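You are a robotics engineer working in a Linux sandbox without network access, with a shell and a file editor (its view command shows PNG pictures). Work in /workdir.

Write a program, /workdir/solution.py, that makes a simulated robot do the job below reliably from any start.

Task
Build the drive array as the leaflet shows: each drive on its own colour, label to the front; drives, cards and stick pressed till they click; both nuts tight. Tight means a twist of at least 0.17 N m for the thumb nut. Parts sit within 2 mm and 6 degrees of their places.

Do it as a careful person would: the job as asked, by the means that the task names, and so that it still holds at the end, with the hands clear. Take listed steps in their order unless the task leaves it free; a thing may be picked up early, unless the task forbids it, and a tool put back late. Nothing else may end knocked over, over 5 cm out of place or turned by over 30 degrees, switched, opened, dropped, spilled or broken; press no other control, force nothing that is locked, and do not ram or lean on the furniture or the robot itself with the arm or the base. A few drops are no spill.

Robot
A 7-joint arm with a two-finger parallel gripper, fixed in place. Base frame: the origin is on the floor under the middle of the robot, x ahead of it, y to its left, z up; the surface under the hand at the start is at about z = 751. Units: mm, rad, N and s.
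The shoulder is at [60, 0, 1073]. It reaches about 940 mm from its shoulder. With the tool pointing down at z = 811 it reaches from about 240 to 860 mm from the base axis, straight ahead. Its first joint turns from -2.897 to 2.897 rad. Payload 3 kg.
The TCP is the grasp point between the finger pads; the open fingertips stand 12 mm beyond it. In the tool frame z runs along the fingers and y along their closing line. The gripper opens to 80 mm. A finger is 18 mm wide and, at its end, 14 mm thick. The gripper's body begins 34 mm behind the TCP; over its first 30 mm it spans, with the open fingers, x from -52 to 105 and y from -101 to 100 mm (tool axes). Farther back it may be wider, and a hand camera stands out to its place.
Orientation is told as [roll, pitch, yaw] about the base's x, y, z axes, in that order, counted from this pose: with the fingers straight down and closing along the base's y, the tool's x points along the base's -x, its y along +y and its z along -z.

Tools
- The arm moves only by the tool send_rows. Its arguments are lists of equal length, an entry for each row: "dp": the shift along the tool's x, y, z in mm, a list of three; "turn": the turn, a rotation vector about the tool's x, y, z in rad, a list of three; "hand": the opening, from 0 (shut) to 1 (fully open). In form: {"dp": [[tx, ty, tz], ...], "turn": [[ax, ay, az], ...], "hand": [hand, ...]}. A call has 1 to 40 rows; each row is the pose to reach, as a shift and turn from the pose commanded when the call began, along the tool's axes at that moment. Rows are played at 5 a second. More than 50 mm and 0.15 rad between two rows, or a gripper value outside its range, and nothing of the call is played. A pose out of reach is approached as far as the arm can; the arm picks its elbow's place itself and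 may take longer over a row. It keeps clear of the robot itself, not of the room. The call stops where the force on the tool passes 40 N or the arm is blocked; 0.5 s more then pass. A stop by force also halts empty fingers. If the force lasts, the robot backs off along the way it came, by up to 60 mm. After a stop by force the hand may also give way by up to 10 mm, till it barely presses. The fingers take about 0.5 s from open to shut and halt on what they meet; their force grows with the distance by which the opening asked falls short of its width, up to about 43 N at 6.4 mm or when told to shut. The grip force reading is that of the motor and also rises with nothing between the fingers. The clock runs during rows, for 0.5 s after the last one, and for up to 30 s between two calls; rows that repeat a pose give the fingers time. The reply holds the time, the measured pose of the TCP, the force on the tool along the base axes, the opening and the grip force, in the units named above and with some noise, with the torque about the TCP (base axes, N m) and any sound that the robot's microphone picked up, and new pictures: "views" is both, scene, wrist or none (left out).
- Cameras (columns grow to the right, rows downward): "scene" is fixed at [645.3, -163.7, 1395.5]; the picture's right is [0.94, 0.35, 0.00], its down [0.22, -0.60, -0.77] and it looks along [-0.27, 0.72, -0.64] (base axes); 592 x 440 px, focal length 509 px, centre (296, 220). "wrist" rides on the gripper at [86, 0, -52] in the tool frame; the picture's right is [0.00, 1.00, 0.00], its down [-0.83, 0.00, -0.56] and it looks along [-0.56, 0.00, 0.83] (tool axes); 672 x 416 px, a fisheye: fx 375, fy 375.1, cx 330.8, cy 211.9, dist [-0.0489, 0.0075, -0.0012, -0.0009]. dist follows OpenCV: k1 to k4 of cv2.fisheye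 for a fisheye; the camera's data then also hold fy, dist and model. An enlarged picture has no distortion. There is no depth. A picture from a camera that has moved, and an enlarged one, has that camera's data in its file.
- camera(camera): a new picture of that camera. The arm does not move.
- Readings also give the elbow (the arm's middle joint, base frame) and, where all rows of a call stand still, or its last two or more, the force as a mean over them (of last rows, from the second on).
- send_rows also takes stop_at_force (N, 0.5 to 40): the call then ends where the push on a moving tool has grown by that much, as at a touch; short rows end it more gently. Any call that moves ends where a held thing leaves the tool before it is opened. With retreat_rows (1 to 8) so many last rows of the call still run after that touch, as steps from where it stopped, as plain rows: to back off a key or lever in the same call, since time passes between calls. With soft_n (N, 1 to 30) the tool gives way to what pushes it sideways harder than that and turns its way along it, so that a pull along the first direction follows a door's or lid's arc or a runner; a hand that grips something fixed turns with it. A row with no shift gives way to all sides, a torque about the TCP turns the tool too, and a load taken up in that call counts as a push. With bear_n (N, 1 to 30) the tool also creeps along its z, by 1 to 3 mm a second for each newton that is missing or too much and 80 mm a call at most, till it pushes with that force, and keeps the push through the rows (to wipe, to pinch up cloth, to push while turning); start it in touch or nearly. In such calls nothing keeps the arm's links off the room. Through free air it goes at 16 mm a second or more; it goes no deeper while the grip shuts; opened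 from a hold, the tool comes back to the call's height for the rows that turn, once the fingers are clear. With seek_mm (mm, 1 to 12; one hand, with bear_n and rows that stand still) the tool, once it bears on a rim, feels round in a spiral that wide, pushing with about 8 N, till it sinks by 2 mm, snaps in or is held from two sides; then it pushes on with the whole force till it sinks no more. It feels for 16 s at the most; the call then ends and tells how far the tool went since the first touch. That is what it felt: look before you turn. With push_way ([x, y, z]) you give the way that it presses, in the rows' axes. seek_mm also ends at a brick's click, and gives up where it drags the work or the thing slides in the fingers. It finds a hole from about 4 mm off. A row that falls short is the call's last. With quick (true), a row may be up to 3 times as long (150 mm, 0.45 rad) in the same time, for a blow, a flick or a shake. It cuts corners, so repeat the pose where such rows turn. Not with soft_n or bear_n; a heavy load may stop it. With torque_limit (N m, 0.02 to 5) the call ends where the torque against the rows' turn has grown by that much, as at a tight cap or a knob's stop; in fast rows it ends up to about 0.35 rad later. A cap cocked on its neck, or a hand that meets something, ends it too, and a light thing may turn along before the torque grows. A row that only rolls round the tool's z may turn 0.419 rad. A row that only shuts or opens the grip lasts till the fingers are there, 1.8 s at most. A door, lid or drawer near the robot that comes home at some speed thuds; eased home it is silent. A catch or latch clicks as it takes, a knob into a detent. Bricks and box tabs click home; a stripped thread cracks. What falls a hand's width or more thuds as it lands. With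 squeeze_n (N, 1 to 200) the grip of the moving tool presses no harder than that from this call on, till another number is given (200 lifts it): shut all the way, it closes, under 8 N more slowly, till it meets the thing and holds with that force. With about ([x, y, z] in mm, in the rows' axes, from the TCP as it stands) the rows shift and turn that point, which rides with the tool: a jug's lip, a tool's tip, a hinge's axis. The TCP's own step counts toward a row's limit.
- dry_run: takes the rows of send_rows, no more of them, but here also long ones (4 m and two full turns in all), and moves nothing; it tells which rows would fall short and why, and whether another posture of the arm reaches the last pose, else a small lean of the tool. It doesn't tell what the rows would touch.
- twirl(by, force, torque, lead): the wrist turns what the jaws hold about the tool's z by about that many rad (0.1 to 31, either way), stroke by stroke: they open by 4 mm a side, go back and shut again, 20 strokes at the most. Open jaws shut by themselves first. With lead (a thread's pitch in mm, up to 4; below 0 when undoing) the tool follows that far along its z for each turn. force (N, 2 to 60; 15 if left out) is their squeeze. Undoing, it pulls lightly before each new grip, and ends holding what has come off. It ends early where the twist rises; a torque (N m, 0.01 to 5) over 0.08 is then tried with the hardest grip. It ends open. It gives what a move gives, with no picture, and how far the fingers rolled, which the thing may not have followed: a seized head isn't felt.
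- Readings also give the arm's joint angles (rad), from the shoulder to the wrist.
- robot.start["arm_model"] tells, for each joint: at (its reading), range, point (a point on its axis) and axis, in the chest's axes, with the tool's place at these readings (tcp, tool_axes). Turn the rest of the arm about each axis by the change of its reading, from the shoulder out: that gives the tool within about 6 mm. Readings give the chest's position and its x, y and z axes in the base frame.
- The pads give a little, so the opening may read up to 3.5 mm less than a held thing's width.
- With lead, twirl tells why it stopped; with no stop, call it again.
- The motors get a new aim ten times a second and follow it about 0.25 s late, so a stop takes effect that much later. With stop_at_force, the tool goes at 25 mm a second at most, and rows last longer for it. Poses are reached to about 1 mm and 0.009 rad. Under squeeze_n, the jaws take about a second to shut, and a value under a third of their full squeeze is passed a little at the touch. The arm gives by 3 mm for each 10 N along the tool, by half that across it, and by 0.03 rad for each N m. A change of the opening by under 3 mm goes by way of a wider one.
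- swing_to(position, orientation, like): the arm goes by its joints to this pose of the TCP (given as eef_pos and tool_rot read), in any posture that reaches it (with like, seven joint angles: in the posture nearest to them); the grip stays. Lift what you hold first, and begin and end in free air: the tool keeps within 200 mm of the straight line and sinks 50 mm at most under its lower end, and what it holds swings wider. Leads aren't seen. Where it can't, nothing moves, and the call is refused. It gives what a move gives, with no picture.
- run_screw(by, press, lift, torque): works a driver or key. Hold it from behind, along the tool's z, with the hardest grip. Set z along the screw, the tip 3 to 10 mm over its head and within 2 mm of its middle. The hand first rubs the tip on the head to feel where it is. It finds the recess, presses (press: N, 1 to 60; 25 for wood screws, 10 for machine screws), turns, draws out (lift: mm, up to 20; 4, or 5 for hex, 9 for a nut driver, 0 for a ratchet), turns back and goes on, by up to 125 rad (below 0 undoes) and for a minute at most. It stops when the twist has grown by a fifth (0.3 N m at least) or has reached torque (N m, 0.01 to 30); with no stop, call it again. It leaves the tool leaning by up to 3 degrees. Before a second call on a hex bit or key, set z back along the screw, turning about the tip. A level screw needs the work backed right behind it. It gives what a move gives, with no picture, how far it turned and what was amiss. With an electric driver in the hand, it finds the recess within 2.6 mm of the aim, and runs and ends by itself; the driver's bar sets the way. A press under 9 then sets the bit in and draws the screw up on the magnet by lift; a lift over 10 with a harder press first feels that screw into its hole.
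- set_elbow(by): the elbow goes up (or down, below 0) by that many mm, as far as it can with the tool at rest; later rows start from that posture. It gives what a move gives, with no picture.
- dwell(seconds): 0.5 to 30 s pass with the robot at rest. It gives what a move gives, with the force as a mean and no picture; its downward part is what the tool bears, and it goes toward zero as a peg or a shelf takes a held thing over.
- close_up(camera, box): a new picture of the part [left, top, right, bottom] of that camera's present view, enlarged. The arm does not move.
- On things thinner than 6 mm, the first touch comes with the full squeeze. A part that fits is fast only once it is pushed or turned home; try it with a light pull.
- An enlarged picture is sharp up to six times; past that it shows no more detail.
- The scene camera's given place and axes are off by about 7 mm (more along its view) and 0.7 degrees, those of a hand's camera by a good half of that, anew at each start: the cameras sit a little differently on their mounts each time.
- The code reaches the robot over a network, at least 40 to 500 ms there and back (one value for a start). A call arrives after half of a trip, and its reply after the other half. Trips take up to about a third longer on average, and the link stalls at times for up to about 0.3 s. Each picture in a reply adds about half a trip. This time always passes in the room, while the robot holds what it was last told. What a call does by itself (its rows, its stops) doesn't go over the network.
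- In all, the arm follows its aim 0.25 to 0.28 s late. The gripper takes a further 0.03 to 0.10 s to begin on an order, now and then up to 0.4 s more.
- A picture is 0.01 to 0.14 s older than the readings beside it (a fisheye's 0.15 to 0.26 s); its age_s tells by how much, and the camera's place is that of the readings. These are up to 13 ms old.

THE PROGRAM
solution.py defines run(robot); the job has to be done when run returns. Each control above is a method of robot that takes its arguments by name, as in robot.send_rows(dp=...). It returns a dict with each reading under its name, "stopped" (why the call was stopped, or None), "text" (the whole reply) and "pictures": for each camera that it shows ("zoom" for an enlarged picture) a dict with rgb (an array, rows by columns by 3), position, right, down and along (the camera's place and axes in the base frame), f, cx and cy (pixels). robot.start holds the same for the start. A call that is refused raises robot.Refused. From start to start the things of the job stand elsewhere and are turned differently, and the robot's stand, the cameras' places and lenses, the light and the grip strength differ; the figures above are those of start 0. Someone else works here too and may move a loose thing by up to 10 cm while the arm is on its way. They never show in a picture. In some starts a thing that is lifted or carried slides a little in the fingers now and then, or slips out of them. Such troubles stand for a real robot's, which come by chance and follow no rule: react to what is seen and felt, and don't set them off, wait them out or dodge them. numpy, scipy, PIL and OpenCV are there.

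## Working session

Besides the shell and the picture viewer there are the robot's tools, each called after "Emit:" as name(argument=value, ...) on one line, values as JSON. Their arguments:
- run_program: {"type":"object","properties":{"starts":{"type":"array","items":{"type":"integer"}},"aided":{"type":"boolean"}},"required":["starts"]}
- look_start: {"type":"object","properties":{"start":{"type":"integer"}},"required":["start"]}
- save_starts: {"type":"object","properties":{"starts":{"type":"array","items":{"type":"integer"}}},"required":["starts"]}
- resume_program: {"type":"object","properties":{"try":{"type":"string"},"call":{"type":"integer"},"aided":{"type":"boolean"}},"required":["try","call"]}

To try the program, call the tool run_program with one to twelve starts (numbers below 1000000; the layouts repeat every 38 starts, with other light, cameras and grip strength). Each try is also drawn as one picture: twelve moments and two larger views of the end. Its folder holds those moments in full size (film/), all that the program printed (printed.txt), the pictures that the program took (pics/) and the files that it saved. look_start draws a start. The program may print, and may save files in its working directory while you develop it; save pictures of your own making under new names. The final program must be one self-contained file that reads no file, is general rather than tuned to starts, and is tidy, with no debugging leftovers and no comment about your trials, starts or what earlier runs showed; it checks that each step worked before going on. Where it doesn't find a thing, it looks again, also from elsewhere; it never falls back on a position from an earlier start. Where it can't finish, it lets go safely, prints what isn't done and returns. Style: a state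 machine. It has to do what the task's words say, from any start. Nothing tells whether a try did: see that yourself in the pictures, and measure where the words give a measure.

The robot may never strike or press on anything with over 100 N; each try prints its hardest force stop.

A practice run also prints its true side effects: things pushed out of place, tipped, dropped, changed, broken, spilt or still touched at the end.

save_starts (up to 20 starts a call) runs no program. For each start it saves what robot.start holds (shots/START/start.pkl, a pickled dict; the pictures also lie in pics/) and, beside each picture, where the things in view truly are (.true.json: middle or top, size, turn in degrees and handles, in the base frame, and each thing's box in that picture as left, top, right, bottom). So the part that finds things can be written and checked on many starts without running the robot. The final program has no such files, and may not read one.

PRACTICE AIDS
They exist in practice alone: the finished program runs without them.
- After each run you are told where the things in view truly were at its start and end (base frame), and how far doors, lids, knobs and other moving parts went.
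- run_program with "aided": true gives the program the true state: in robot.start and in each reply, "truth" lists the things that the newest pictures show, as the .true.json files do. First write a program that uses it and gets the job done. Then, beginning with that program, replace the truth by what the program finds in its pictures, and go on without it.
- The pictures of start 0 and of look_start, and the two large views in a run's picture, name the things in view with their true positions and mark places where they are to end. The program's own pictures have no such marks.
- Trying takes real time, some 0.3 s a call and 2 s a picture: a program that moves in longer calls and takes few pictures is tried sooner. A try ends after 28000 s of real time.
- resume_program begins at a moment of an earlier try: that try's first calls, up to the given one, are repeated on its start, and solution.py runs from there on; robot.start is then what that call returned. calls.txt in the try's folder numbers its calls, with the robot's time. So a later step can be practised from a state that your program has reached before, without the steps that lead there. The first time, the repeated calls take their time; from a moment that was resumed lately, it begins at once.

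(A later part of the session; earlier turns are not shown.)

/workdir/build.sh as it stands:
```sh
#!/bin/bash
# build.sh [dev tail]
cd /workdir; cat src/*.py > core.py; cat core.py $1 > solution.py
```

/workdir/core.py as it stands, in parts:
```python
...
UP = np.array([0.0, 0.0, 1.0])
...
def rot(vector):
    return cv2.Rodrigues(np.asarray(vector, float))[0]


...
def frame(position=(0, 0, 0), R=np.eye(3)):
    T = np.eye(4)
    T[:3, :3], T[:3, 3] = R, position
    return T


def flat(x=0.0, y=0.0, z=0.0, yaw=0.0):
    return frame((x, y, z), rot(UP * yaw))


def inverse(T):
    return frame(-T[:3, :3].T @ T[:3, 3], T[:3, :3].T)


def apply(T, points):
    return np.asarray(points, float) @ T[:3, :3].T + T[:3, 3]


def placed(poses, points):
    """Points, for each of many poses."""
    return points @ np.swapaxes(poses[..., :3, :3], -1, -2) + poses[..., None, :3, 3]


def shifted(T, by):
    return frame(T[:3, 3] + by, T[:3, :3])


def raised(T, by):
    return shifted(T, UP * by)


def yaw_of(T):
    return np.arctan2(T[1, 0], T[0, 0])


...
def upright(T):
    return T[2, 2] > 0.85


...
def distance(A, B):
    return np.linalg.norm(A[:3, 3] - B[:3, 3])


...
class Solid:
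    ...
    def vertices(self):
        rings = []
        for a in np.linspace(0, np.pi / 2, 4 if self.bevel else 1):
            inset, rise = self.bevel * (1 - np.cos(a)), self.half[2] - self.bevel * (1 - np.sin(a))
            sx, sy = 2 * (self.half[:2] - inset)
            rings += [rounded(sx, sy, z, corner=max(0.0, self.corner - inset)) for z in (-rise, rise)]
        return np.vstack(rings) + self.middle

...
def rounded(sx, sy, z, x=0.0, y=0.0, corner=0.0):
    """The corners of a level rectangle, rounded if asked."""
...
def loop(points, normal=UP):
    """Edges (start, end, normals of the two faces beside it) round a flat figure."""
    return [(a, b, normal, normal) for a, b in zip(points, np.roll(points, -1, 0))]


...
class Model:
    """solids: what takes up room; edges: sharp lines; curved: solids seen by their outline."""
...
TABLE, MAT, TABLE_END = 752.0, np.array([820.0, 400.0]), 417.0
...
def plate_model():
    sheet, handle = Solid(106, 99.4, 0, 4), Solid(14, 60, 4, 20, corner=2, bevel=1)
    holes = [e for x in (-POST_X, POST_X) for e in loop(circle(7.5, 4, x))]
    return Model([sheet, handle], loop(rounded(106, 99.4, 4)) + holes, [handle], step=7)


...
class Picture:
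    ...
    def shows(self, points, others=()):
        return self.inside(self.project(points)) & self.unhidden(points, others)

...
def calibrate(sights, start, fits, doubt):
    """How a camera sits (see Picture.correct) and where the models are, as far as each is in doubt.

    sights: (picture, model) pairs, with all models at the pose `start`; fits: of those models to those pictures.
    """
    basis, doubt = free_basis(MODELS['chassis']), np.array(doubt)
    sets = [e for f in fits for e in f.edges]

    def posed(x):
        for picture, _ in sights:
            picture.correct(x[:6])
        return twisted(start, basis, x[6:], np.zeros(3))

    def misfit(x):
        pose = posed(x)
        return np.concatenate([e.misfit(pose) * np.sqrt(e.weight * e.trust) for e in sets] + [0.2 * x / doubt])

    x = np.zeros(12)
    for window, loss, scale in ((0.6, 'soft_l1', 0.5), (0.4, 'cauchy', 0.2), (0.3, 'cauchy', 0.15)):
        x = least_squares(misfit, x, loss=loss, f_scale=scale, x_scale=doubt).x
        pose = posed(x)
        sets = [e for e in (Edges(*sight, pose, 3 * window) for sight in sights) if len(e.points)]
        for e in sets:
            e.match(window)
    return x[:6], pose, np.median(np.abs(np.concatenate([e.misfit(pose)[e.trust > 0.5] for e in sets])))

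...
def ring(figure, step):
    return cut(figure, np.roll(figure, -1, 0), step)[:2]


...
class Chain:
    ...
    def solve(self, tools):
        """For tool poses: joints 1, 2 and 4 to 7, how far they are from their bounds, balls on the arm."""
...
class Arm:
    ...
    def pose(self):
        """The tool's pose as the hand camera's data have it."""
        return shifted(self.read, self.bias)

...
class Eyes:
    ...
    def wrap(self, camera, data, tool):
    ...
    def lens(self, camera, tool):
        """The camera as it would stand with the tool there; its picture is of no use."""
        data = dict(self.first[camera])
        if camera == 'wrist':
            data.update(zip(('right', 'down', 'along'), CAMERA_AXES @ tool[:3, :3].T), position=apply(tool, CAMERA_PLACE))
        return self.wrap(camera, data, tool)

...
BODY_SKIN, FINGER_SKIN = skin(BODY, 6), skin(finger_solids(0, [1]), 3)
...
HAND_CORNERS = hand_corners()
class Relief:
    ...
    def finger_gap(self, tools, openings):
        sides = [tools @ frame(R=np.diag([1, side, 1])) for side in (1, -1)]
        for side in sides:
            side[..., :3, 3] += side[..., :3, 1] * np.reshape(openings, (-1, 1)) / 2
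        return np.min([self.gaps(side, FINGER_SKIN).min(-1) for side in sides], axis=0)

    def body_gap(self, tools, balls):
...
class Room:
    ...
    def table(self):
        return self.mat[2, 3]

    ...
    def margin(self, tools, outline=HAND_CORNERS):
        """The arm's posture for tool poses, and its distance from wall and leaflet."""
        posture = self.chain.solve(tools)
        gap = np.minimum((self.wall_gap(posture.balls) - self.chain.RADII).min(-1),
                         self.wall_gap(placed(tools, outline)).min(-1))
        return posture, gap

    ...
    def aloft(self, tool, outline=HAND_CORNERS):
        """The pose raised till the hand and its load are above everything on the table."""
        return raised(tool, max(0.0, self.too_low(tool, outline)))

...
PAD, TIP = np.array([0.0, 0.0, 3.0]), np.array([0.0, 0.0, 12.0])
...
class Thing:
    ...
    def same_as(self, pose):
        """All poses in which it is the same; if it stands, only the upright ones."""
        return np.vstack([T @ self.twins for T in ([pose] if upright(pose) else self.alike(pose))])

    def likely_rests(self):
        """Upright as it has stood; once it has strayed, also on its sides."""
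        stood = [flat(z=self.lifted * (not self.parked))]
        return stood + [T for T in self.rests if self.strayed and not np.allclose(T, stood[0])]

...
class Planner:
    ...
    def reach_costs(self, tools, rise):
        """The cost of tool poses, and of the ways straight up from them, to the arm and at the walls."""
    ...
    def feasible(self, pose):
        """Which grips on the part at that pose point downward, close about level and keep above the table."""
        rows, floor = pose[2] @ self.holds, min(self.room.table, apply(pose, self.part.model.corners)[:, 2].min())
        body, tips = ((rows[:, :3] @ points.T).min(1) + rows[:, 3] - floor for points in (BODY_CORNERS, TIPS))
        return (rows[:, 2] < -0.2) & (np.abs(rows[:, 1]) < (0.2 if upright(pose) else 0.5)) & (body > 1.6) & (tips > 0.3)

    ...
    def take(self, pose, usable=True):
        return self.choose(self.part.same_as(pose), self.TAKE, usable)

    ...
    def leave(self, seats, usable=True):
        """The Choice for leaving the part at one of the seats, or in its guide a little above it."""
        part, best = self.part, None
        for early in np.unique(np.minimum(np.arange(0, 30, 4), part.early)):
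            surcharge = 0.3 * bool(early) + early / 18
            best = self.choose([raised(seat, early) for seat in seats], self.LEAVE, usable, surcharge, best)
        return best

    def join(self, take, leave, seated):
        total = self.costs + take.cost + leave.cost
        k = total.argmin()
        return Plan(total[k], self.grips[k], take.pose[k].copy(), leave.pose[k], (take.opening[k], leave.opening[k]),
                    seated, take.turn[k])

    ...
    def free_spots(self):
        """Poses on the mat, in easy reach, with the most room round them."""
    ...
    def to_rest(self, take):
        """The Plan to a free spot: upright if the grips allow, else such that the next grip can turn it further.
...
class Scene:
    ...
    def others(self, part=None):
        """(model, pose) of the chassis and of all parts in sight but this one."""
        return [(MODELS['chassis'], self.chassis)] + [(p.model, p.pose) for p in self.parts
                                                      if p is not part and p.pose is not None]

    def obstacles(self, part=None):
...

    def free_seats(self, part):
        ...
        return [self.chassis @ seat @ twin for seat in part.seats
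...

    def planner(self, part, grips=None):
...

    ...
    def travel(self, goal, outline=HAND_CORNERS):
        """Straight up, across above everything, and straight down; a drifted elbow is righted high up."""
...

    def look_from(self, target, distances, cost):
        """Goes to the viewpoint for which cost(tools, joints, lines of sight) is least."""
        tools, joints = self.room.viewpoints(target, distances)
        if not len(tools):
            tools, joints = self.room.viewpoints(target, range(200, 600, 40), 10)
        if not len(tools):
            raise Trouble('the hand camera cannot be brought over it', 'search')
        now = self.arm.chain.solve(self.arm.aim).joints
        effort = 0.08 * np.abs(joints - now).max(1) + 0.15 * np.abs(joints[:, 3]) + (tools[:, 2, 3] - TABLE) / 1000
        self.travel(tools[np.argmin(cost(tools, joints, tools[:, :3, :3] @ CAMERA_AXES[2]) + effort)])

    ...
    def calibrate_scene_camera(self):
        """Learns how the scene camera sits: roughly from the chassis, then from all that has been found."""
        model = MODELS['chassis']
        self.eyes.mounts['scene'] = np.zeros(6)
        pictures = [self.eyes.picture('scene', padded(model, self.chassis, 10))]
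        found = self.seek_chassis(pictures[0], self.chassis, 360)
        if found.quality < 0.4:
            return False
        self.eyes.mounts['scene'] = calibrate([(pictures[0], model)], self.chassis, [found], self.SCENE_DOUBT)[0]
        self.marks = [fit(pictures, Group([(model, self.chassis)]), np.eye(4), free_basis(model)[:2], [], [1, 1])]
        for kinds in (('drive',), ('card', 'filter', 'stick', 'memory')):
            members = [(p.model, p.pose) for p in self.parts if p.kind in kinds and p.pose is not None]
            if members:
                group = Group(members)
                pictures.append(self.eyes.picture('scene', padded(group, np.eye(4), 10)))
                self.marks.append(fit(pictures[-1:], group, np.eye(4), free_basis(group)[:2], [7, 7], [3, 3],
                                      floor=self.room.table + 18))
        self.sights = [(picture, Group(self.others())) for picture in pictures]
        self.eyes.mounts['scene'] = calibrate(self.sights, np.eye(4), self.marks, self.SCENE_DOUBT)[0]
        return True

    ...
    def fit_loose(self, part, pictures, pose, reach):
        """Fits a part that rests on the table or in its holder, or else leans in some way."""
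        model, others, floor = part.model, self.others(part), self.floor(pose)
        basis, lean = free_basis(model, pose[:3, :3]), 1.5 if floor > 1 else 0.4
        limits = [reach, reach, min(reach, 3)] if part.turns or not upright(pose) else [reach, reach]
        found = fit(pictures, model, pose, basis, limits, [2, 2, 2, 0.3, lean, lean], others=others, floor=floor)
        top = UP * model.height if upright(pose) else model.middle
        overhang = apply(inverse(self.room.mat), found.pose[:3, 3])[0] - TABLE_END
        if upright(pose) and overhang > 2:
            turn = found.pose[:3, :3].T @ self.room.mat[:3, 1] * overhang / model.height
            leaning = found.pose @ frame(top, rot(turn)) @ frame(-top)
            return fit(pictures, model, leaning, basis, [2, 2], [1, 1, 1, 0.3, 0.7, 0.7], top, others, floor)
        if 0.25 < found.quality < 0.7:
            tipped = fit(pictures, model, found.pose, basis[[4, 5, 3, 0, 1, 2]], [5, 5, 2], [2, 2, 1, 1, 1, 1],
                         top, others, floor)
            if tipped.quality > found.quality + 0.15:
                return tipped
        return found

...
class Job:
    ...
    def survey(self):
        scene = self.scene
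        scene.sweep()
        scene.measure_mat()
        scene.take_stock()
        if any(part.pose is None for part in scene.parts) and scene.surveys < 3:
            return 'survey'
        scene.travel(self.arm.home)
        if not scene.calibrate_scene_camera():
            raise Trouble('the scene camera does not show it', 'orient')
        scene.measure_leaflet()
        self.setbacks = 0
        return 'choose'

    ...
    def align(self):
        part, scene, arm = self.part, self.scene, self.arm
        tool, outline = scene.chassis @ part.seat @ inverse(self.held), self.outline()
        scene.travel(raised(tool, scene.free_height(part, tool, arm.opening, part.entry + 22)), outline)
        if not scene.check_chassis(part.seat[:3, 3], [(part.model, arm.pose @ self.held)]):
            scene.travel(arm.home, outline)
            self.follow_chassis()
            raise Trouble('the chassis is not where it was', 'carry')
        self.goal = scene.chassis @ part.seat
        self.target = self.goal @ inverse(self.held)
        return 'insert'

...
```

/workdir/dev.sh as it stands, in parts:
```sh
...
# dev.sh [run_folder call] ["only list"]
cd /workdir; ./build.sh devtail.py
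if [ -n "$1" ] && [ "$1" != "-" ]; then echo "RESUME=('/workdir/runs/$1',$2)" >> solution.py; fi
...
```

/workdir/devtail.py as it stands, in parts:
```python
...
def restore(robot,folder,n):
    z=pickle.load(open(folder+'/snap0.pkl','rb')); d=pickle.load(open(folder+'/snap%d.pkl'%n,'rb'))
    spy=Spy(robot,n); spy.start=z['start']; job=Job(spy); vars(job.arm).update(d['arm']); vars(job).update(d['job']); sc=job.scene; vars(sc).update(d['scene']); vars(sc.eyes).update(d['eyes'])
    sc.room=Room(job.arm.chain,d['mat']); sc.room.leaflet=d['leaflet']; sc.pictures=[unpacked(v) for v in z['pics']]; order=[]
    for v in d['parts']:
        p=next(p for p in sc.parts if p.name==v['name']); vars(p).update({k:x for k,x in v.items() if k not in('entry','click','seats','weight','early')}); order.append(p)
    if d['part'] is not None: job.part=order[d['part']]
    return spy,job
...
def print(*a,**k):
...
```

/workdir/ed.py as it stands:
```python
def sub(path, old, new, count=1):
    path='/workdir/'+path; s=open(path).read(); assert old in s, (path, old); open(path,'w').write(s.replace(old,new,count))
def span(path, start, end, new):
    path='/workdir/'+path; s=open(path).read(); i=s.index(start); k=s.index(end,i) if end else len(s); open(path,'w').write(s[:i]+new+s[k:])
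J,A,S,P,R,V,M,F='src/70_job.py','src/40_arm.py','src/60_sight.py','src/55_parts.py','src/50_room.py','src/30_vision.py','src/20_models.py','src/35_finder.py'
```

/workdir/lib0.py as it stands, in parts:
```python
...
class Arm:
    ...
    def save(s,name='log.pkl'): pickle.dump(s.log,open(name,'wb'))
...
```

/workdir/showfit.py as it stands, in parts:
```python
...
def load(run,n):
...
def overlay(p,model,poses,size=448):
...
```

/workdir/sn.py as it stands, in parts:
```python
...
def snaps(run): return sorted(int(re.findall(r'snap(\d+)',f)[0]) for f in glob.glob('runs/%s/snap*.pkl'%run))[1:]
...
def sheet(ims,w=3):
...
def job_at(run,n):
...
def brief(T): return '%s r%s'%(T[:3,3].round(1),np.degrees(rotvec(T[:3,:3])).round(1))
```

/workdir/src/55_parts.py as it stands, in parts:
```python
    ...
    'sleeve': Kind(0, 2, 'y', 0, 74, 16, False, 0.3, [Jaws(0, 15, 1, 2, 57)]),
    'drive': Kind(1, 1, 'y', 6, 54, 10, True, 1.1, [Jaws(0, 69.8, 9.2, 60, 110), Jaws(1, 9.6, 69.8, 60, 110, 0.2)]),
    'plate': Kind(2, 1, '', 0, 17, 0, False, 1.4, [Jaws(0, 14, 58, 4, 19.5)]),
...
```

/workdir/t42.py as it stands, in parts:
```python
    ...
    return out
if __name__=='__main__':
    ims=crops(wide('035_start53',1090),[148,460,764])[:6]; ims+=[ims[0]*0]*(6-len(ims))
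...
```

```bash
cd /workdir && cat > t50.py <<'E'
from sn import *
import json,sys,core
run=sys.argv[1]; job=job_at(run,snaps(run)[0]); sc=job.scene
fs=sorted(glob.glob('runs/%s/pics/*_zoom.json'%run))
zs=[]
for f in fs[:16]:
    d=json.load(open(f))
    if d['position'][2]>1300 and len(zs)<3: d['rgb']=np.array(Image.open(f[:-4]+'png').convert('RGB')); zs.append(d)
it=iter(zs)
def picture(camera,points=None): return sc.eyes.wrap(camera,next(it),job.arm.home)
sc.eyes.picture=picture
_c=core.calibrate
def cal(s,start,fits,doubt):
    print('fits',[(round(f.quality,2),[len(e.points) for e in f.edges],brief(f.pose)) for f in fits]); r=_c(s,start,fits,doubt); print(r[0],r[2]); return r
core.calibrate=cal
print(sc.calibrate_scene_camera())
sheet([overlay(p,g,[np.eye(4)]) for p,g in sc.sights])
E
python3 t50.py 040_start80
```

```text
fits [(np.float64(0.66), [36], '[422.3 441.8 750.6] r[ -0.8   0.5 131.9]')]
[  960.67 -1799.38   -82.32   586.31    37.04   379.98] 0.9712554493054598
fits [(np.float64(0.27), [278], '[0.  0.4 0. ] r[0. 0. 0.]'), (np.float64(0.14), [39], '[6.7 5.  0. ] r[0. 0. 0.]'), (0.0, [], '[0. 0. 0.] r[0. 0. 0.]')]
[ 1076.99 -1724.09   -79.58   580.23    59.53   416.07] 1.0418039966056187
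True
```

```bash
cd /workdir && python3 - <<'E'
from PIL import Image
a=Image.open('runs/040_start80/pics/063_zoom.png').convert('RGB'); b=Image.open('runs/040_start80/pics/066_scene.png').convert('RGB')
o=Image.new('RGB',(a.width+b.width,max(a.height,b.height))); o.paste(a,(0,0)); o.paste(b,(a.width,0)); o.save('tmp/v.png')
E
```

```text
(no output)
```

View /workdir/tmp/v.png

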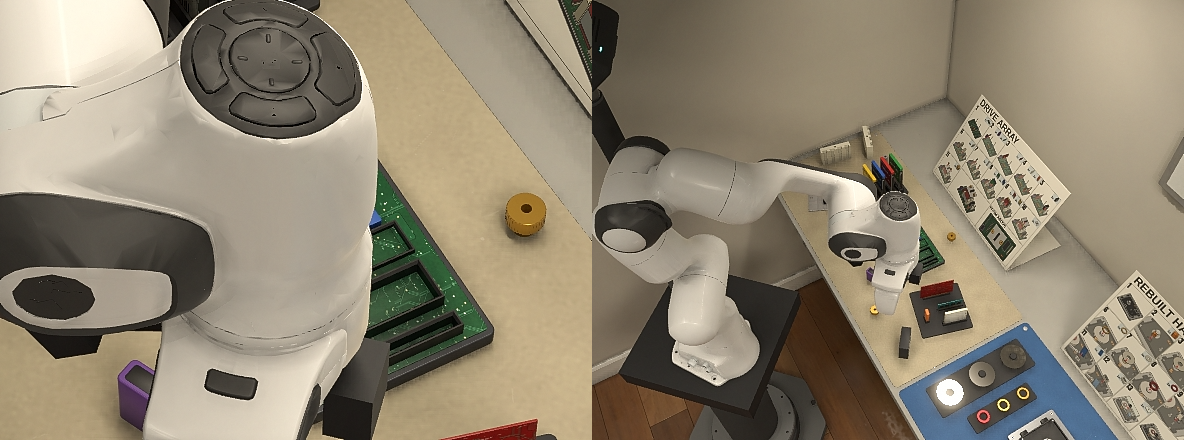

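```bash
cd /workdir && python3 - <<'E'
from ed import *
sub(V,"x = least_squares(misfit, x, loss=loss, f_scale=scale, x_scale=doubt).x","x = least_squares(misfit, x, bounds=(-6 * doubt, 6 * doubt), loss=loss, f_scale=scale, x_scale=doubt).x")
sub(S,'''    def look_from(self''','''    def step_aside(self, outline=HAND_CORNERS):
        """Takes the arm to where it hides least from the scene camera, above all of the chassis."""
        board, things = apply(self.chassis, ring(rounded(270, 150, 20), 20)[0]), np.array([T[:3, 3] for _, T in self.others()])

        def merit(tool):
            lens, (posture, gap) = self.eyes.lens('scene', tool), self.room.margin(tool, outline)
            seen = 3 * lens.shows(board).mean() + lens.shows(things + 40 * UP).mean()
            return seen - distance(tool, self.arm.home) / 1000 - 9 * (gap < 30 or posture.slack < 0.05)

        self.travel(max((self.room.aloft(flat(yaw=yaw) @ self.arm.home, outline) for yaw in np.arange(-6, 7) * 0.15), key=merit), outline)

    def look_from(self''')
sub(S,'''        self.eyes.mounts['scene'] = calibrate(self.sights, np.eye(4), self.marks, self.SCENE_DOUBT)[0]
        return True''','''        self.eyes.mounts['scene'], _, misfit = calibrate(self.sights, np.eye(4), self.marks, self.SCENE_DOUBT)
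        return misfit < 0.5''')
sub(J,'''        scene.travel(self.arm.home)
        if not scene.calibrate_scene''','''        scene.step_aside()
        if not scene.calibrate_scene''')
sub(J,"scene.travel(arm.home, outline)","scene.step_aside(outline)")
sub(M,"return Model([sheet, handle], loop(rounded(106, 99.4, 4)) + holes, [handle], step=7)","rims = loop(rounded(106, 99.4, 4)) + loop(rounded(106, 99.4, 0), -UP)\n    return Model([sheet, handle], rims + holes, [handle], step=7)")
sub('devtail.py',"tilt=0\n    try:","tilt=h=0\n    try:")
E
./build.sh; cat > t51.py <<'E'
from sn import *
import sys
for d in sorted(glob.glob('runs/04*_start*')+glob.glob('runs/035_start*')):
    run=d[5:]; job=job_at(run,snaps(run)[0]); sc=job.scene; out=[]
    sc.travel=lambda T,o: out.append(T)
    sc.step_aside(); T=out[0]
    board=apply(sc.chassis, ring(rounded(270, 150, 20), 20)[0]); things=np.array([T[:3, 3] for _, T in sc.others()])+40*UP
    f=lambda T:(sc.eyes.lens('scene',T).shows(board).mean().round(2),sc.eyes.lens('scene',T).shows(things).mean().round(2))
    print(run,'%.2f %.2f'%f(job.arm.home),'->','%.2f %.2f'%f(T),'yaw %.2f'%(yaw_of(T@inverse(job.arm.home))),apply(inverse(sc.room.mat),T[:3,3]).round(0))
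E
python3 t51.py; for r in 69 70 71 73 74 75; do python3 t50.py 040_start$r | tail -2|head -1; done
```

```text
035_start53 1.00 1.00 -> 1.00 1.00 yaw 0.00 [-205.   29.  327.]
035_start55 1.00 0.94 -> 1.00 0.94 yaw 0.00 [-253.   81.  267.]
035_start56 0.93 0.78 -> 1.00 1.00 yaw -0.30 [-313.  -64.  242.]
035_start57 1.00 1.00 -> 1.00 1.00 yaw 0.00 [ 45. 216. 260.]
035_start58 1.00 1.00 -> 1.00 1.00 yaw 0.00 [194. 126. 304.]
035_start60 1.00 1.00 -> 1.00 1.00 yaw 0.00 [181. 180. 271.]
035_start61 0.82 0.94 -> 1.00 1.00 yaw -0.30 [-390.  235.  276.]
035_start63 1.00 1.00 -> 1.00 1.00 yaw 0.00 [ 45.  66. 322.]
035_start64 1.00 1.00 -> 1.00 1.00 yaw 0.00 [-74.  36. 302.]
035_start65 1.00 1.00 -> 1.00 1.00 yaw 0.00 [202. 400. 254.]
035_start66 0.95 1.00 -> 1.00 1.00 yaw 0.15 [-49.  15. 316.]
035_start67 1.00 0.89 -> 1.00 1.00 yaw -0.15 [-353.  260.  339.]
040_start69 0.80 0.67 -> 1.00 1.00 yaw 0.30 [-240.   47.  291.]
040_start70 1.00 1.00 -> 1.00 1.00 yaw 0.00 [-66. -50. 290.]
040_start71 1.00 1.00 -> 1.00 1.00 yaw 0.00 [275. 258. 245.]
040_start73 1.00 1.00 -> 1.00 1.00 yaw 0.00 [ 13. -29. 302.]
040_start74 0.52 0.67 -> 1.00 1.00 yaw 0.60 [ 38.  83. 249.]
040_start75 1.00 1.00 -> 1.00 1.00 yaw 0.00 [-376.   51.  260.]
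040_start76 1.00 0.94 -> 1.00 0.94 yaw 0.00 [-272.  257.  318.]
040_start78 0.93 0.61 -> 1.00 0.94 yaw 0.45 [-91. 205. 283.]
040_start79 1.00 0.89 -> 1.00 1.00 yaw -0.15 [-354.  265.  291.]
040_start80 1.00 1.00 -> 1.00 1.00 yaw 0.00 [-296.  137.  299.]
040_start83 0.86 0.89 -> 1.00 1.00 yaw 0.30 [-104.  -62.  283.]
040_start85 1.00 1.00 -> 1.00 1.00 yaw 0.00 [-203.   42.  330.]
[ 4.33 -5.45 -2.55  3.64 -2.6   0.65] 0.23328780997727483
[-2.83 -6.73  3.64 -3.98 -0.18  5.45] 0.1790049284771358
[ 0.86  0.53 -0.27 -4.28 -5.5  -2.75] 0.20367933868635751
[ 1.23 -1.29  6.22  2.43 -5.02  3.98] 0.20947554207450134
[  0.1   -6.45   4.77  12.54 -12.91  -1.14] 0.18487846639667044
[ -6.89  -3.77  -1.58   2.85 -13.74  -4.94] 0.2199935016026102
```

```bash
cd /workdir && cat > t52.py <<'E'
# top views of snapshots with the part in work
from sn import *
import sys
def top(job,size=448,span=330):
    sc=job.scene; part=job.part; pose=part.pose if part.pose is not None else part.last
    back=inverse(sc.room.mat); c=apply(back@pose,part.model.middle); im=np.full((size,size,3),255,np.uint8); s=size/span
    def px(p): return np.int32(((p[:,:2]-c[:2])*[-s,s]+size/2)*16)
    cv2.polylines(im,[px(rounded(*MAT,0))],True,(200,180,120),1,cv2.LINE_AA,4)
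    cv2.polylines(im,[px(np.array([[sc.room.wall,-400,0],[sc.room.wall,400,0.]]))],False,(0,0,0),2,cv2.LINE_AA,4)
    cv2.polylines(im,[px(apply(back@sc.room.leaflet,np.array([[-210,0,0],[210,0,0.]])))],False,(0,0,255),2,cv2.LINE_AA,4)
    sh=[(apply(back@T,so.vertices()),0) for m,T in sc.obstacles(part) for so in m.solids]
    sh=sorted(sh,key=lambda v:v[0][:,2].max())+[(apply(back@pose,so.vertices()),1) for so in part.model.solids]
    for v,k in sh:
        g=int(230-min(v[:,2].max(),150)*1.3); h=cv2.convexHull(px(v))
        cv2.fillConvexPoly(im,h,(255,80,80) if k else (g,g,g),cv2.LINE_AA,4); cv2.polylines(im,[h],True,(0,0,0),1,cv2.LINE_AA,4)
    sh=apply(back,sc.room.chain.shoulder); cv2.putText(im,'%s z%.0f r%.0f up%s'%(part.kind,c[2],np.linalg.norm((sh-c)[:2]),pose[2,:3].round(1)),(4,16),0,0.5,(0,100,0),1)
    cv2.rectangle(im,(0,0),(size-1,size-1),(0,0,0),1); return im
if __name__=='__main__':
    ims=[]
    for a in sys.argv[1:]:
        run,n=a.split(':'); n=min(k for k in snaps(run) if k>=int(n)); ims.append(top(job_at(run,n))); print(run,n)
    sheet(ims)
E
for s in 75 76 83 85; do grep -n -A1 "no room" runs/040_start$s/log.txt | grep -o "TROUBLE [a-z ]*\|#[0-9]* " | paste - - | awk -v s=$s '{print s,$0}' | tr '\n' ';'; echo; done
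```

```text
75 TROUBLE first comb	#461 ;75 TROUBLE first comb	#495 ;75 TROUBLE first comb	#529 ;75 TROUBLE first comb	#562 ;75 TROUBLE first comb	#595 ;75 TROUBLE second sleeve	#958 ;75 TROUBLE second sleeve	#992 ;75 TROUBLE second sleeve	#1026 ;75 TROUBLE second sleeve	#1059 ;75 TROUBLE second sleeve	#1092 ;75 TROUBLE second sleeve	#1125 ;75 TROUBLE second sleeve	#1159 ;
76 TROUBLE second sleeve	#783 ;76 TROUBLE second sleeve	#816 ;76 TROUBLE second sleeve	#849 ;76 TROUBLE second sleeve	#883 ;76 TROUBLE second sleeve	#917 ;76 TROUBLE second sleeve	#950 ;76 TROUBLE second sleeve	#984 ;76 TROUBLE second thumb nut	#1399 ;76 TROUBLE second thumb nut	#1433 ;76 TROUBLE second thumb nut	#1467 ;76 TROUBLE second thumb nut	#1500 ;76 TROUBLE second thumb nut	#1534 ;76 TROUBLE second thumb nut	#1567 ;76 TROUBLE second thumb nut	#1600 ;
83 TROUBLE dust filter	#414 ;83 TROUBLE dust filter	#448 ;83 TROUBLE dust filter	#482 ;83 TROUBLE dust filter	#516 ;83 TROUBLE dust filter	#551 ;83 TROUBLE dust filter	#585 ;83 TROUBLE dust filter	#618 ;
85 TROUBLE memory card	#132 ;85 TROUBLE memory card	#165 ;85 TROUBLE memory card	#198 ;85 TROUBLE memory card	#313 ;85 TROUBLE memory card	#346 ;85 TROUBLE purple battery	#401 ;85 TROUBLE purple battery	#434 ;85 TROUBLE purple battery	#467 ;85 TROUBLE purple battery	#500 ;85 TROUBLE purple battery	#533 ;85 TROUBLE purple battery	#566 ;85 TROUBLE purple battery	#600 ;85 TROUBLE blue drive	#1274 ;85 TROUBLE blue drive	#1308 ;85 TROUBLE blue drive	#1341 ;85 TROUBLE blue drive	#1376 ;85 TROUBLE blue drive	#1409 ;85 TROUBLE blue drive	#1444 ;
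```

```bash
cd /workdir && python3 t52.py 040_start75:461 040_start75:958 040_start76:783 040_start76:1399 040_start83:414 040_start85:132 040_start85:346 040_start85:401 040_start85:1274
```

```text
040_start75 461
040_start75 958
040_start76 783
040_start76 1399
040_start83 414
040_start85 132
040_start85 346
040_start85 401
040_start85 1274
```

View /workdir/tmp/v.png

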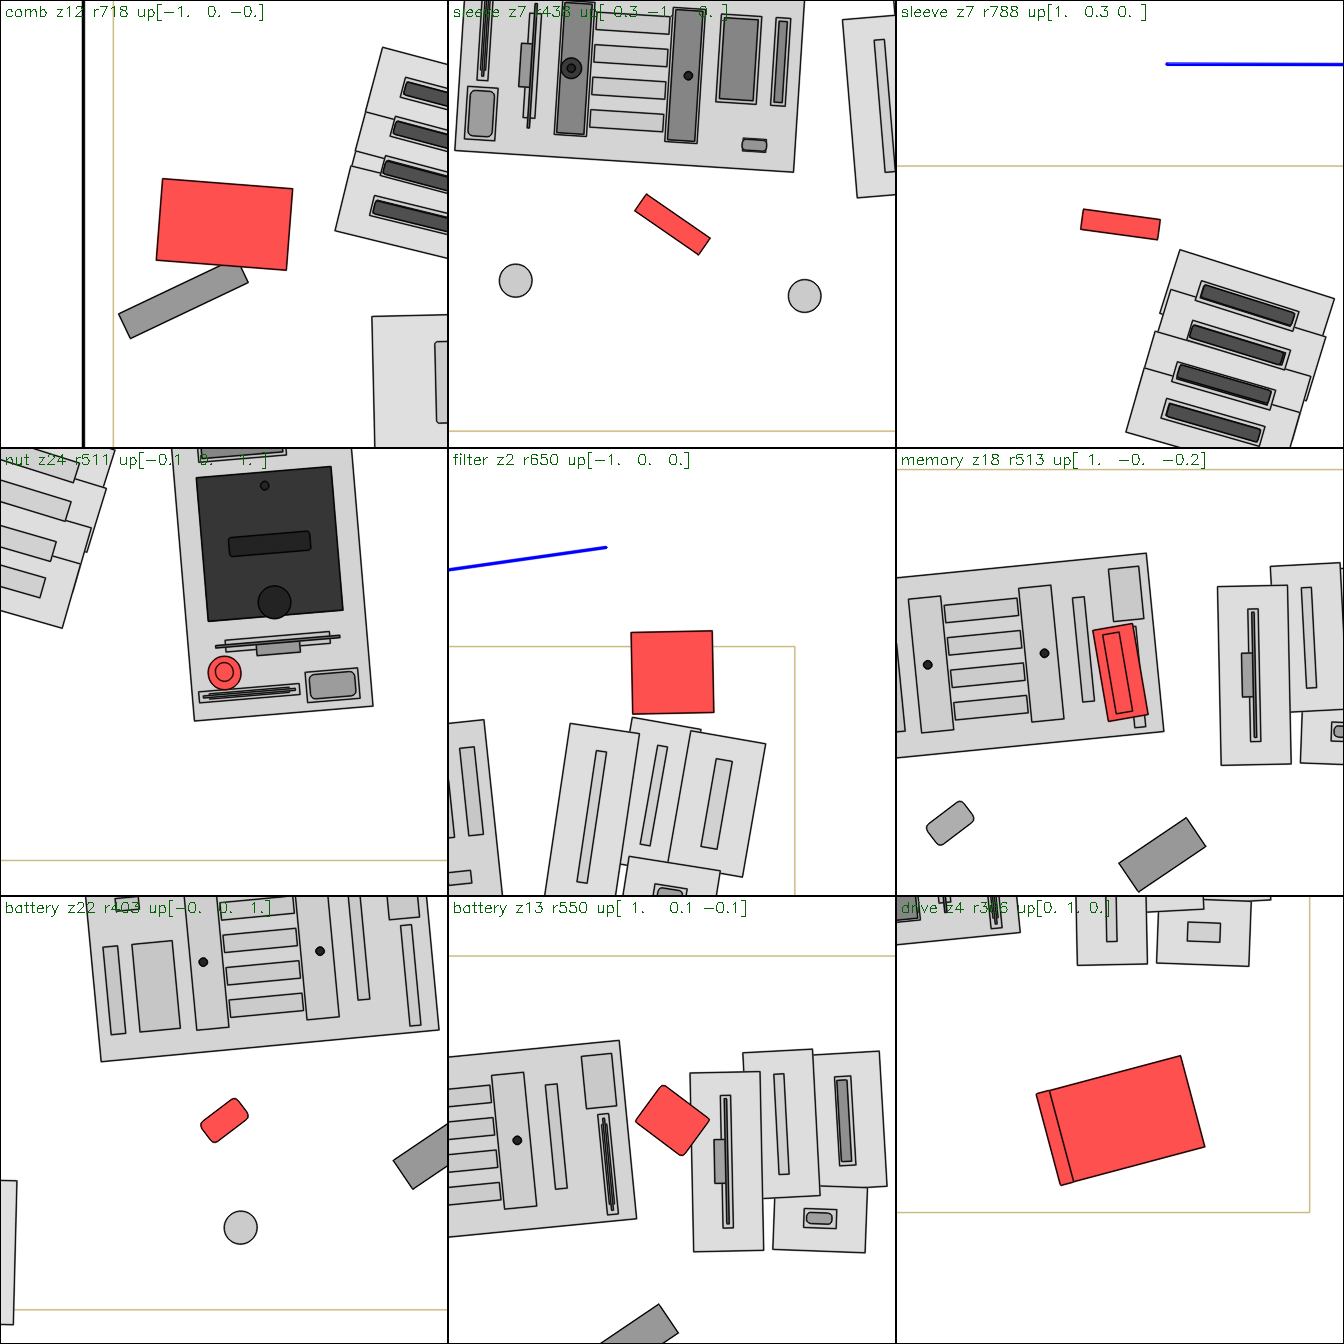

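```bash
cd /workdir && cat > t53.py <<'E'
from sn import *
import sys,time
for a in sys.argv[1:]:
    run,n=a.split(':'); job=job_at(run,int(n)); sc=job.scene; part=job.part
    if part.pose is None: part.pose=part.last
    low=apply(part.pose,part.model.corners)[:,2].min()-sc.room.table
    for dz in (0,-low):
        pose=raised(part.pose,dz); pl=sc.planner(part); take=pl.take(pose); t0=time.time()
        r=pl.to_rest(take)
        print(a,part.kind,'low %.1f'%(low+dz),'grips',len(pl.grips),'feasible',sum(pl.feasible(T).sum() for T in part.same_as(pose)),'take',np.isfinite(take.cost).sum(),'min %.1f'%(take.cost+pl.costs).min(),'to_rest %.1f'%r.cost,'spots',len(pl.free_spots()),'%.0fs'%(time.time()-t0))
E
python3 t53.py 040_start75:461 040_start75:958 040_start76:783 040_start76:1399 040_start83:414 040_start85:132 040_start85:401 040_start85:1274
```

```text
040_start75:461 comb low -0.6 grips 8692 feasible 602 take 0 min inf to_rest inf spots 2 0s
040_start75:461 comb low 0.0 grips 8692 feasible 602 take 0 min inf to_rest inf spots 2 0s
040_start75:958 sleeve low -0.7 grips 2146 feasible 2032 take 0 min inf to_rest inf spots 2 0s
040_start75:958 sleeve low 0.0 grips 2146 feasible 2032 take 0 min inf to_rest inf spots 2 0s
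040_start76:783 sleeve low -0.4 grips 2146 feasible 2064 take 0 min inf to_rest inf spots 3 0s
040_start76:783 sleeve low 0.0 grips 2146 feasible 2064 take 0 min inf to_rest inf spots 3 0s
040_start76:1399 nut low 14.0 grips 51 feasible 947 take 0 min inf to_rest inf spots 3 0s
040_start76:1399 nut low 0.0 grips 51 feasible 739 take 0 min inf to_rest inf spots 3 0s
040_start83:414 filter low -1.1 grips 8256 feasible 3096 take 0 min inf to_rest inf spots 2 0s
040_start83:414 filter low 0.0 grips 8256 feasible 3096 take 600 min 0.8 to_rest 1.5 spots 2 0s
040_start85:132 memory low 14.1 grips 9644 feasible 1828 take 0 min inf to_rest inf spots 2 0s
040_start85:132 memory low 0.0 grips 9644 feasible 678 take 0 min inf to_rest inf spots 2 0s
040_start85:401 battery low 0.0 grips 10300 feasible 2034 take 0 min inf to_rest inf spots 3 0s
040_start85:401 battery low 0.0 grips 10300 feasible 2030 take 0 min inf to_rest inf spots 3 0s
040_start85:1274 drive low -0.6 grips 9104 feasible 329 take 0 min inf to_rest inf spots 3 0s
040_start85:1274 drive low 0.0 grips 9104 feasible 329 take 92 min 1.0 to_rest inf spots 3 0s
```

```bash
cd /workdir && cat > t54.py <<'E'
from sn import *
import sys,time
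for a in sys.argv[1:]:
    run,n=a.split(':'); job=job_at(run,int(n)); sc=job.scene; part=job.part
    if part.pose is None: part.pose=part.last
    low=apply(part.pose,part.model.corners)[:,2].min()-sc.room.table
    pose=raised(part.pose,max(0,-low)); pl=sc.planner(part); tot=np.zeros(5,int); mx=[]
    for T in part.same_as(pose):
        k=np.flatnonzero(pl.feasible(T))
        if not len(k): continue
        tools=T@pl.holds[k]; cost,balls=pl.reach_costs(tools,pl.room.table+pl.room.ABOVE_ALL-T[2,3]); bg=pl.relief.body_gap(tools,balls); fg=pl.relief.finger_gap(tools,np.minimum(pl.widths[k]+5.5,80))
        ok=np.isfinite(cost); tot+=[len(k),ok.sum(),(ok&(bg>2.5)).sum(),(ok&(fg>.9)).sum(),(ok&(bg>2.5)&(fg>.9)).sum()]
        mx+=list((placed(tools,FINGER_SKIN+[0,10,0])[...,2].min(1)-sc.room.table)[ok])
    print(a,part.kind,pose[2,:3].round(3),'feas/reach/body/finger/all',tot,np.percentile(mx,[0,50,100]).round(1) if mx else '')
E
python3 t54.py 040_start75:461 040_start75:958 040_start76:783 040_start76:1399 040_start83:414 040_start85:132 040_start85:401 040_start85:1274
```

```text
040_start75:461 comb [-1.    0.   -0.01] feas/reach/body/finger/all [602 218   0  48   0] [0.1 1.3 6.2]
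040_start75:958 sleeve [ 0.31 -0.95  0.01] feas/reach/body/finger/all [2032 1068    0    0    0] [-6.4  1.4  4.4]
040_start76:783 sleeve [0.95 0.3  0.01] feas/reach/body/finger/all [2064  696  148    0    0] [-5.8 -0.1  3.4]
040_start76:1399 nut [-0.07  0.04  1.  ] feas/reach/body/finger/all [947 594  12   8   0] [11.7 18.1 25.2]
040_start83:414 filter [-1.    0.    0.01] feas/reach/body/finger/all [3096 2016 1976  640  600] [0.6 1.  1.3]
040_start85:132 memory [ 0.98 -0.01 -0.2 ] feas/reach/body/finger/all [1828 1314  226    0    0] [-3.5 10.4 20.3]
040_start85:401 battery [ 0.98  0.09 -0.14] feas/reach/body/finger/all [2034 1466    0    0    0] [-3.1  1.7  8.8]
040_start85:1274 drive [0.01 1.   0.  ] feas/reach/body/finger/all [329 147 147  92  92] [0.5 0.7 1.1]
```

```bash
cd /workdir && python3 - <<'E'
from ed import *
sub(P,'''    def likely_rests(self):''','''    def bedded(self, pose, table):
        """The pose made exact, if it is nearly one in which the part lies on a side on the table."""
        for rest in self.rests if not upright(pose) else ():
            spin = np.arctan2(*pose[2, 1::-1]) - np.arctan2(*rest[2, 1::-1])
            for T in self.same_as(pose) if self.turns else [pose @ flat(yaw=spin * (abs(rest[2, 2]) < 0.5))]:
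                up, middle = T[:3, :3] @ rest[2, :3], apply(T, self.model.middle)
                level = frame(middle, rot(np.cross(up, UP))) @ shifted(T, -middle)
                sunk = table + rest[2, 3] - level[2, 3]
                if up[2] > 0.997 and abs(sunk) < 2:
                    return raised(level, sunk)
        return pose

    def likely_rests(self):''')
sub(S,'''            if tipped.quality > found.quality + 0.15:
                return tipped
        return found''','''            if tipped.quality > found.quality + 0.15:
                found = tipped
        return found._replace(pose=part.bedded(found.pose, self.room.table))''')
E
./build.sh; cat > t53.py <<'E'
from sn import *
import sys,time
for a in sys.argv[1:]:
    run,n=a.split(':'); job=job_at(run,int(n)); sc=job.scene; part=job.part
    if part.pose is None: part.pose=part.last
    pose=part.pose=part.bedded(part.pose,sc.room.table)
    low=apply(part.pose,part.model.corners)[:,2].min()-sc.room.table
    pl=sc.planner(part); t0=time.time(); take=pl.take(pose); t1=time.time()
    r=pl.to_rest(take); lv=pl.leave(sc.free_seats(part),np.isfinite(take.cost))
    print(a,part.kind,'low %.1f'%low,'grips',len(pl.grips),'take',np.isfinite(take.cost).sum(),'min %.1f'%(take.cost+pl.costs).min(),'to_rest %.1f'%r.cost,r.end[2,:3].round(1),'seat %.1f'%pl.join(take,lv,True).cost,'%.1fs %.0fs'%(t1-t0,time.time()-t1))
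E
python3 t53.py 040_start75:461 040_start75:958 040_start76:783 040_start83:414  040_start85:313 040_start85:1274
```

```text
040_start75:461 comb low -0.0 grips 8692 take 0 min inf to_rest inf [0. 0. 1.] seat inf 0.1s 0s
040_start75:958 sleeve low 0.0 grips 2146 take 0 min inf to_rest inf [0. 0. 1.] seat inf 0.2s 0s
040_start76:783 sleeve low 0.0 grips 2146 take 86 min 1.4 to_rest 6.5 [ 0. -1.  0.] seat 2.3 0.2s 6s
040_start83:414 filter low -0.0 grips 8256 take 600 min 0.8 to_rest 1.5 [0. 0. 1.] seat 1.7 0.4s 0s
040_start85:313 memory low -0.0 grips 9644 take 352 min 2.2 to_rest 10.2 [-1.  0.  0.] seat inf 0.2s 5s
040_start85:1274 drive low -0.6 grips 9104 take 0 min inf to_rest inf [0. 0. 1.] seat inf 0.1s 0s
```

```bash
cd /workdir && sed -i "s/'drive': Kind(1, 1, 'y', /'drive': Kind(1, 1, 'yY', /" src/55_parts.py && ./build.sh && cat t28.py && sed -i "s/if k not in('entry','click','seats','weight','early')/if k not in('entry','click','seats','weight','early','rests')/" sn.py devtail.py && python3 t53.py 040_start85:1274
```

```text
from t12 import *
np.set_printoptions(precision=1,suppress=True)
rng=np.random.default_rng(int(sys.argv[1])); kinds=sys.argv[2].split(',')
def settle(T):
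    k=np.abs(T[2,:3]).argmax(); v=T[:3,k]*np.sign(T[2,k]); R=rot(np.cross(v,UP))@T[:3,:3]; R=rot(np.cross(R[:,k]*np.sign(T[2,k]),UP))@R; return resting(p.model,R)
def side(T): k=np.abs(T[2,:3]).argmax(); return ('XYU' if T[2,k]>0 else 'xyz')[k]
for kind in kinds:
    t0=time.time(); g=grips_all_round(kind); print(kind,len(g),'%.1fs'%(time.time()-t0))
    for sd in KINDS[kind].sides:
      for rep in range(int(sys.argv[3])):
        s=int(rng.integers(38)); C,parts,room=setup(s); P=[p for p in parts if p.kind==kind]
        if not P: continue
        p=P[0]
        for q in parts:
            if q.step<p.step: q.pose=seats_of(C,parts,q)[0]; q.done=True
        rel=Relief(room.mat,obstacles(C,parts,p))
        while True:
            T=flat(*(p.pose[:2,3]+rng.normal(0,60,2)),752,rng.uniform(0,6.3))@lying(p.model,sd); m=apply(inverse(room.mat),apply(T,p.model.corners))
            if rel.gaps(raised(T,1),skin(p.model.solids,5)).min()>3 and (np.abs(m[:,:2])<MAT/2).all(): break
        p.pose=T; out=[]
        for k in range(5):
            t0=time.time(); r=Planner(room,obstacles(C,parts,p),p).plan(p.pose,seats_of(C,parts,p))
            if np.isinf(r.cost): out.append('NONE take%.1f'%Planner(room,obstacles(C,parts,p),p).take(p.pose).cost.min()); break
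            a,b=r.start@r.grip.hold,r.end@r.grip.hold
            out.append('%s>%s %.1f(g%.1f) w%d %d/%d %.0fs'%(side(p.pose),'SEAT' if r.seated else side(r.end),r.cost,r.grip.cost,r.grip.width,np.degrees(np.arccos(-a[2,2]))*np.sign(a[2,0]),np.degrees(np.arccos(-b[2,2]))*np.sign(b[2,0]),time.time()-t0))
            if r.seated or upright(r.end): break
            p.pose=flat(*r.end[:2,3],752,0)@settle(r.end); p.parked+=1
        print('  ',s,'r%d'%np.linalg.norm(T[:2,3]-[60,0]),' | '.join(out),flush=True)
040_start85:1274 drive low -0.0 grips 9104 take 145 min 0.9 to_rest 6.7 [0. 1. 0.] seat inf 0.1s 5s
```

```bash
cd /workdir && cat > t55.py <<'E'
from sn import *
import sys,time
run,n=sys.argv[1].split(':'); job=job_at(run,int(n)); sc=job.scene; part=job.part
if part.pose is None: part.pose=part.last
pose=part.pose=part.bedded(part.pose,sc.room.table); pl=sc.planner(part); take=pl.take(pose)
ok=np.isfinite(take.cost); fe=np.any([pl.feasible(T) for T in part.same_as(pose)],axis=0); ang=np.degrees(np.arccos(-pl.holds[:,2,2])).round()
print('angles from upright: feasible',np.unique(ang[fe]),'take',np.unique(ang[ok]))
for T in part.same_as(pose):
  k=np.flatnonzero(pl.feasible(T)&(ang<70)); tools=T@pl.holds[k]
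  if not len(k): continue
  cost,balls=pl.reach_costs(tools,pl.room.table+pl.room.ABOVE_ALL-T[2,3]); bg=pl.relief.body_gap(tools,balls); fg=pl.relief.finger_gap(tools,np.minimum(pl.widths[k]+5.5,80)); po=sc.room.chain.solve(tools)
  for i in range(0,len(k),max(1,len(k)//14)): print(ang[k[i]],apply(pl.holds[k[i]],PAD).round(1),'cost %.1f bg %.1f fg %.1f'%(cost[i],bg[i],fg[i]),po.joints[i].round(1))
E
python3 t55.py 040_start85:1274
```

```text
angles from upright: feasible [ 45.  52.  60.  68.  75.  83.  90.  98. 105. 113. 120. 128. 135.] take [ 90.  98. 105. 113. 120. 128. 135.]
68.0 [ 0.   7.6 32. ] cost inf bg 37.7 fg 56.5 [ 0.2  0.3  2.6 -1.9  0.3 -0.5]
68.0 [ 0.   7.6 68. ] cost inf bg 17.0 fg 63.8 [ 0.3  0.3  2.7 -1.9  0.3 -3.6]
68.0 [ 0.   7.6 12.4] cost inf bg 37.7 fg 52.5 [ 0.2  0.4  2.6 -1.9  0.3 -0.6]
68.0 [ 0.   7.6 14. ] cost inf bg 17.0 fg 53.0 [ 0.2  0.3  2.6 -1.9  0.3 -3.7]
68.0 [ 0.   7.6 23. ] cost inf bg 37.7 fg 56.0 [ 0.2  0.3  2.6 -1.9  0.3 -0.6]
68.0 [ 0.   7.6 59. ] cost inf bg 17.0 fg 63.0 [ 0.3  0.3  2.6 -1.9  0.3 -3.6]
60.0 [ 0.   8.2 68. ] cost inf bg 29.3 fg 63.8 [ 0.4  0.3  2.7 -2.   0.4 -0.3]
60.0 [ 0.   8.2 14. ] cost inf bg 29.3 fg 53.5 [ 0.2  0.3  2.6 -2.   0.4 -0.4]
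60.0 [ 0.   8.2 59. ] cost inf bg 29.3 fg 63.5 [ 0.3  0.3  2.7 -2.   0.4 -0.3]
52.0 [0.  8.5 5. ] cost inf bg 20.4 fg 51.5 [ 0.3  0.3  2.6 -2.1  0.5 -0.3]
52.0 [ 0.   8.5 50. ] cost inf bg 20.4 fg 61.8 [ 0.4  0.3  2.7 -2.   0.6 -0.2]
52.0 [ 0.   8.5 95. ] cost inf bg 20.4 fg 63.8 [ 0.5  0.3  2.7 -1.9  0.6 -0.2]
45.0 [ 0.   8.6 50. ] cost inf bg 11.2 fg 62.0 [ 0.5  0.3  2.7 -2.   0.7 -0.2]
68.0 [ 0.   7.6 97.6] cost inf bg 37.7 fg 63.8 [ 0.4  0.3  2.7 -1.9  0.3 -0.4]
52.0 [  0.    8.5 105. ] cost inf bg 20.4 fg 63.8 [ 0.6  0.3  2.8 -1.9  0.6 -0.2]
```

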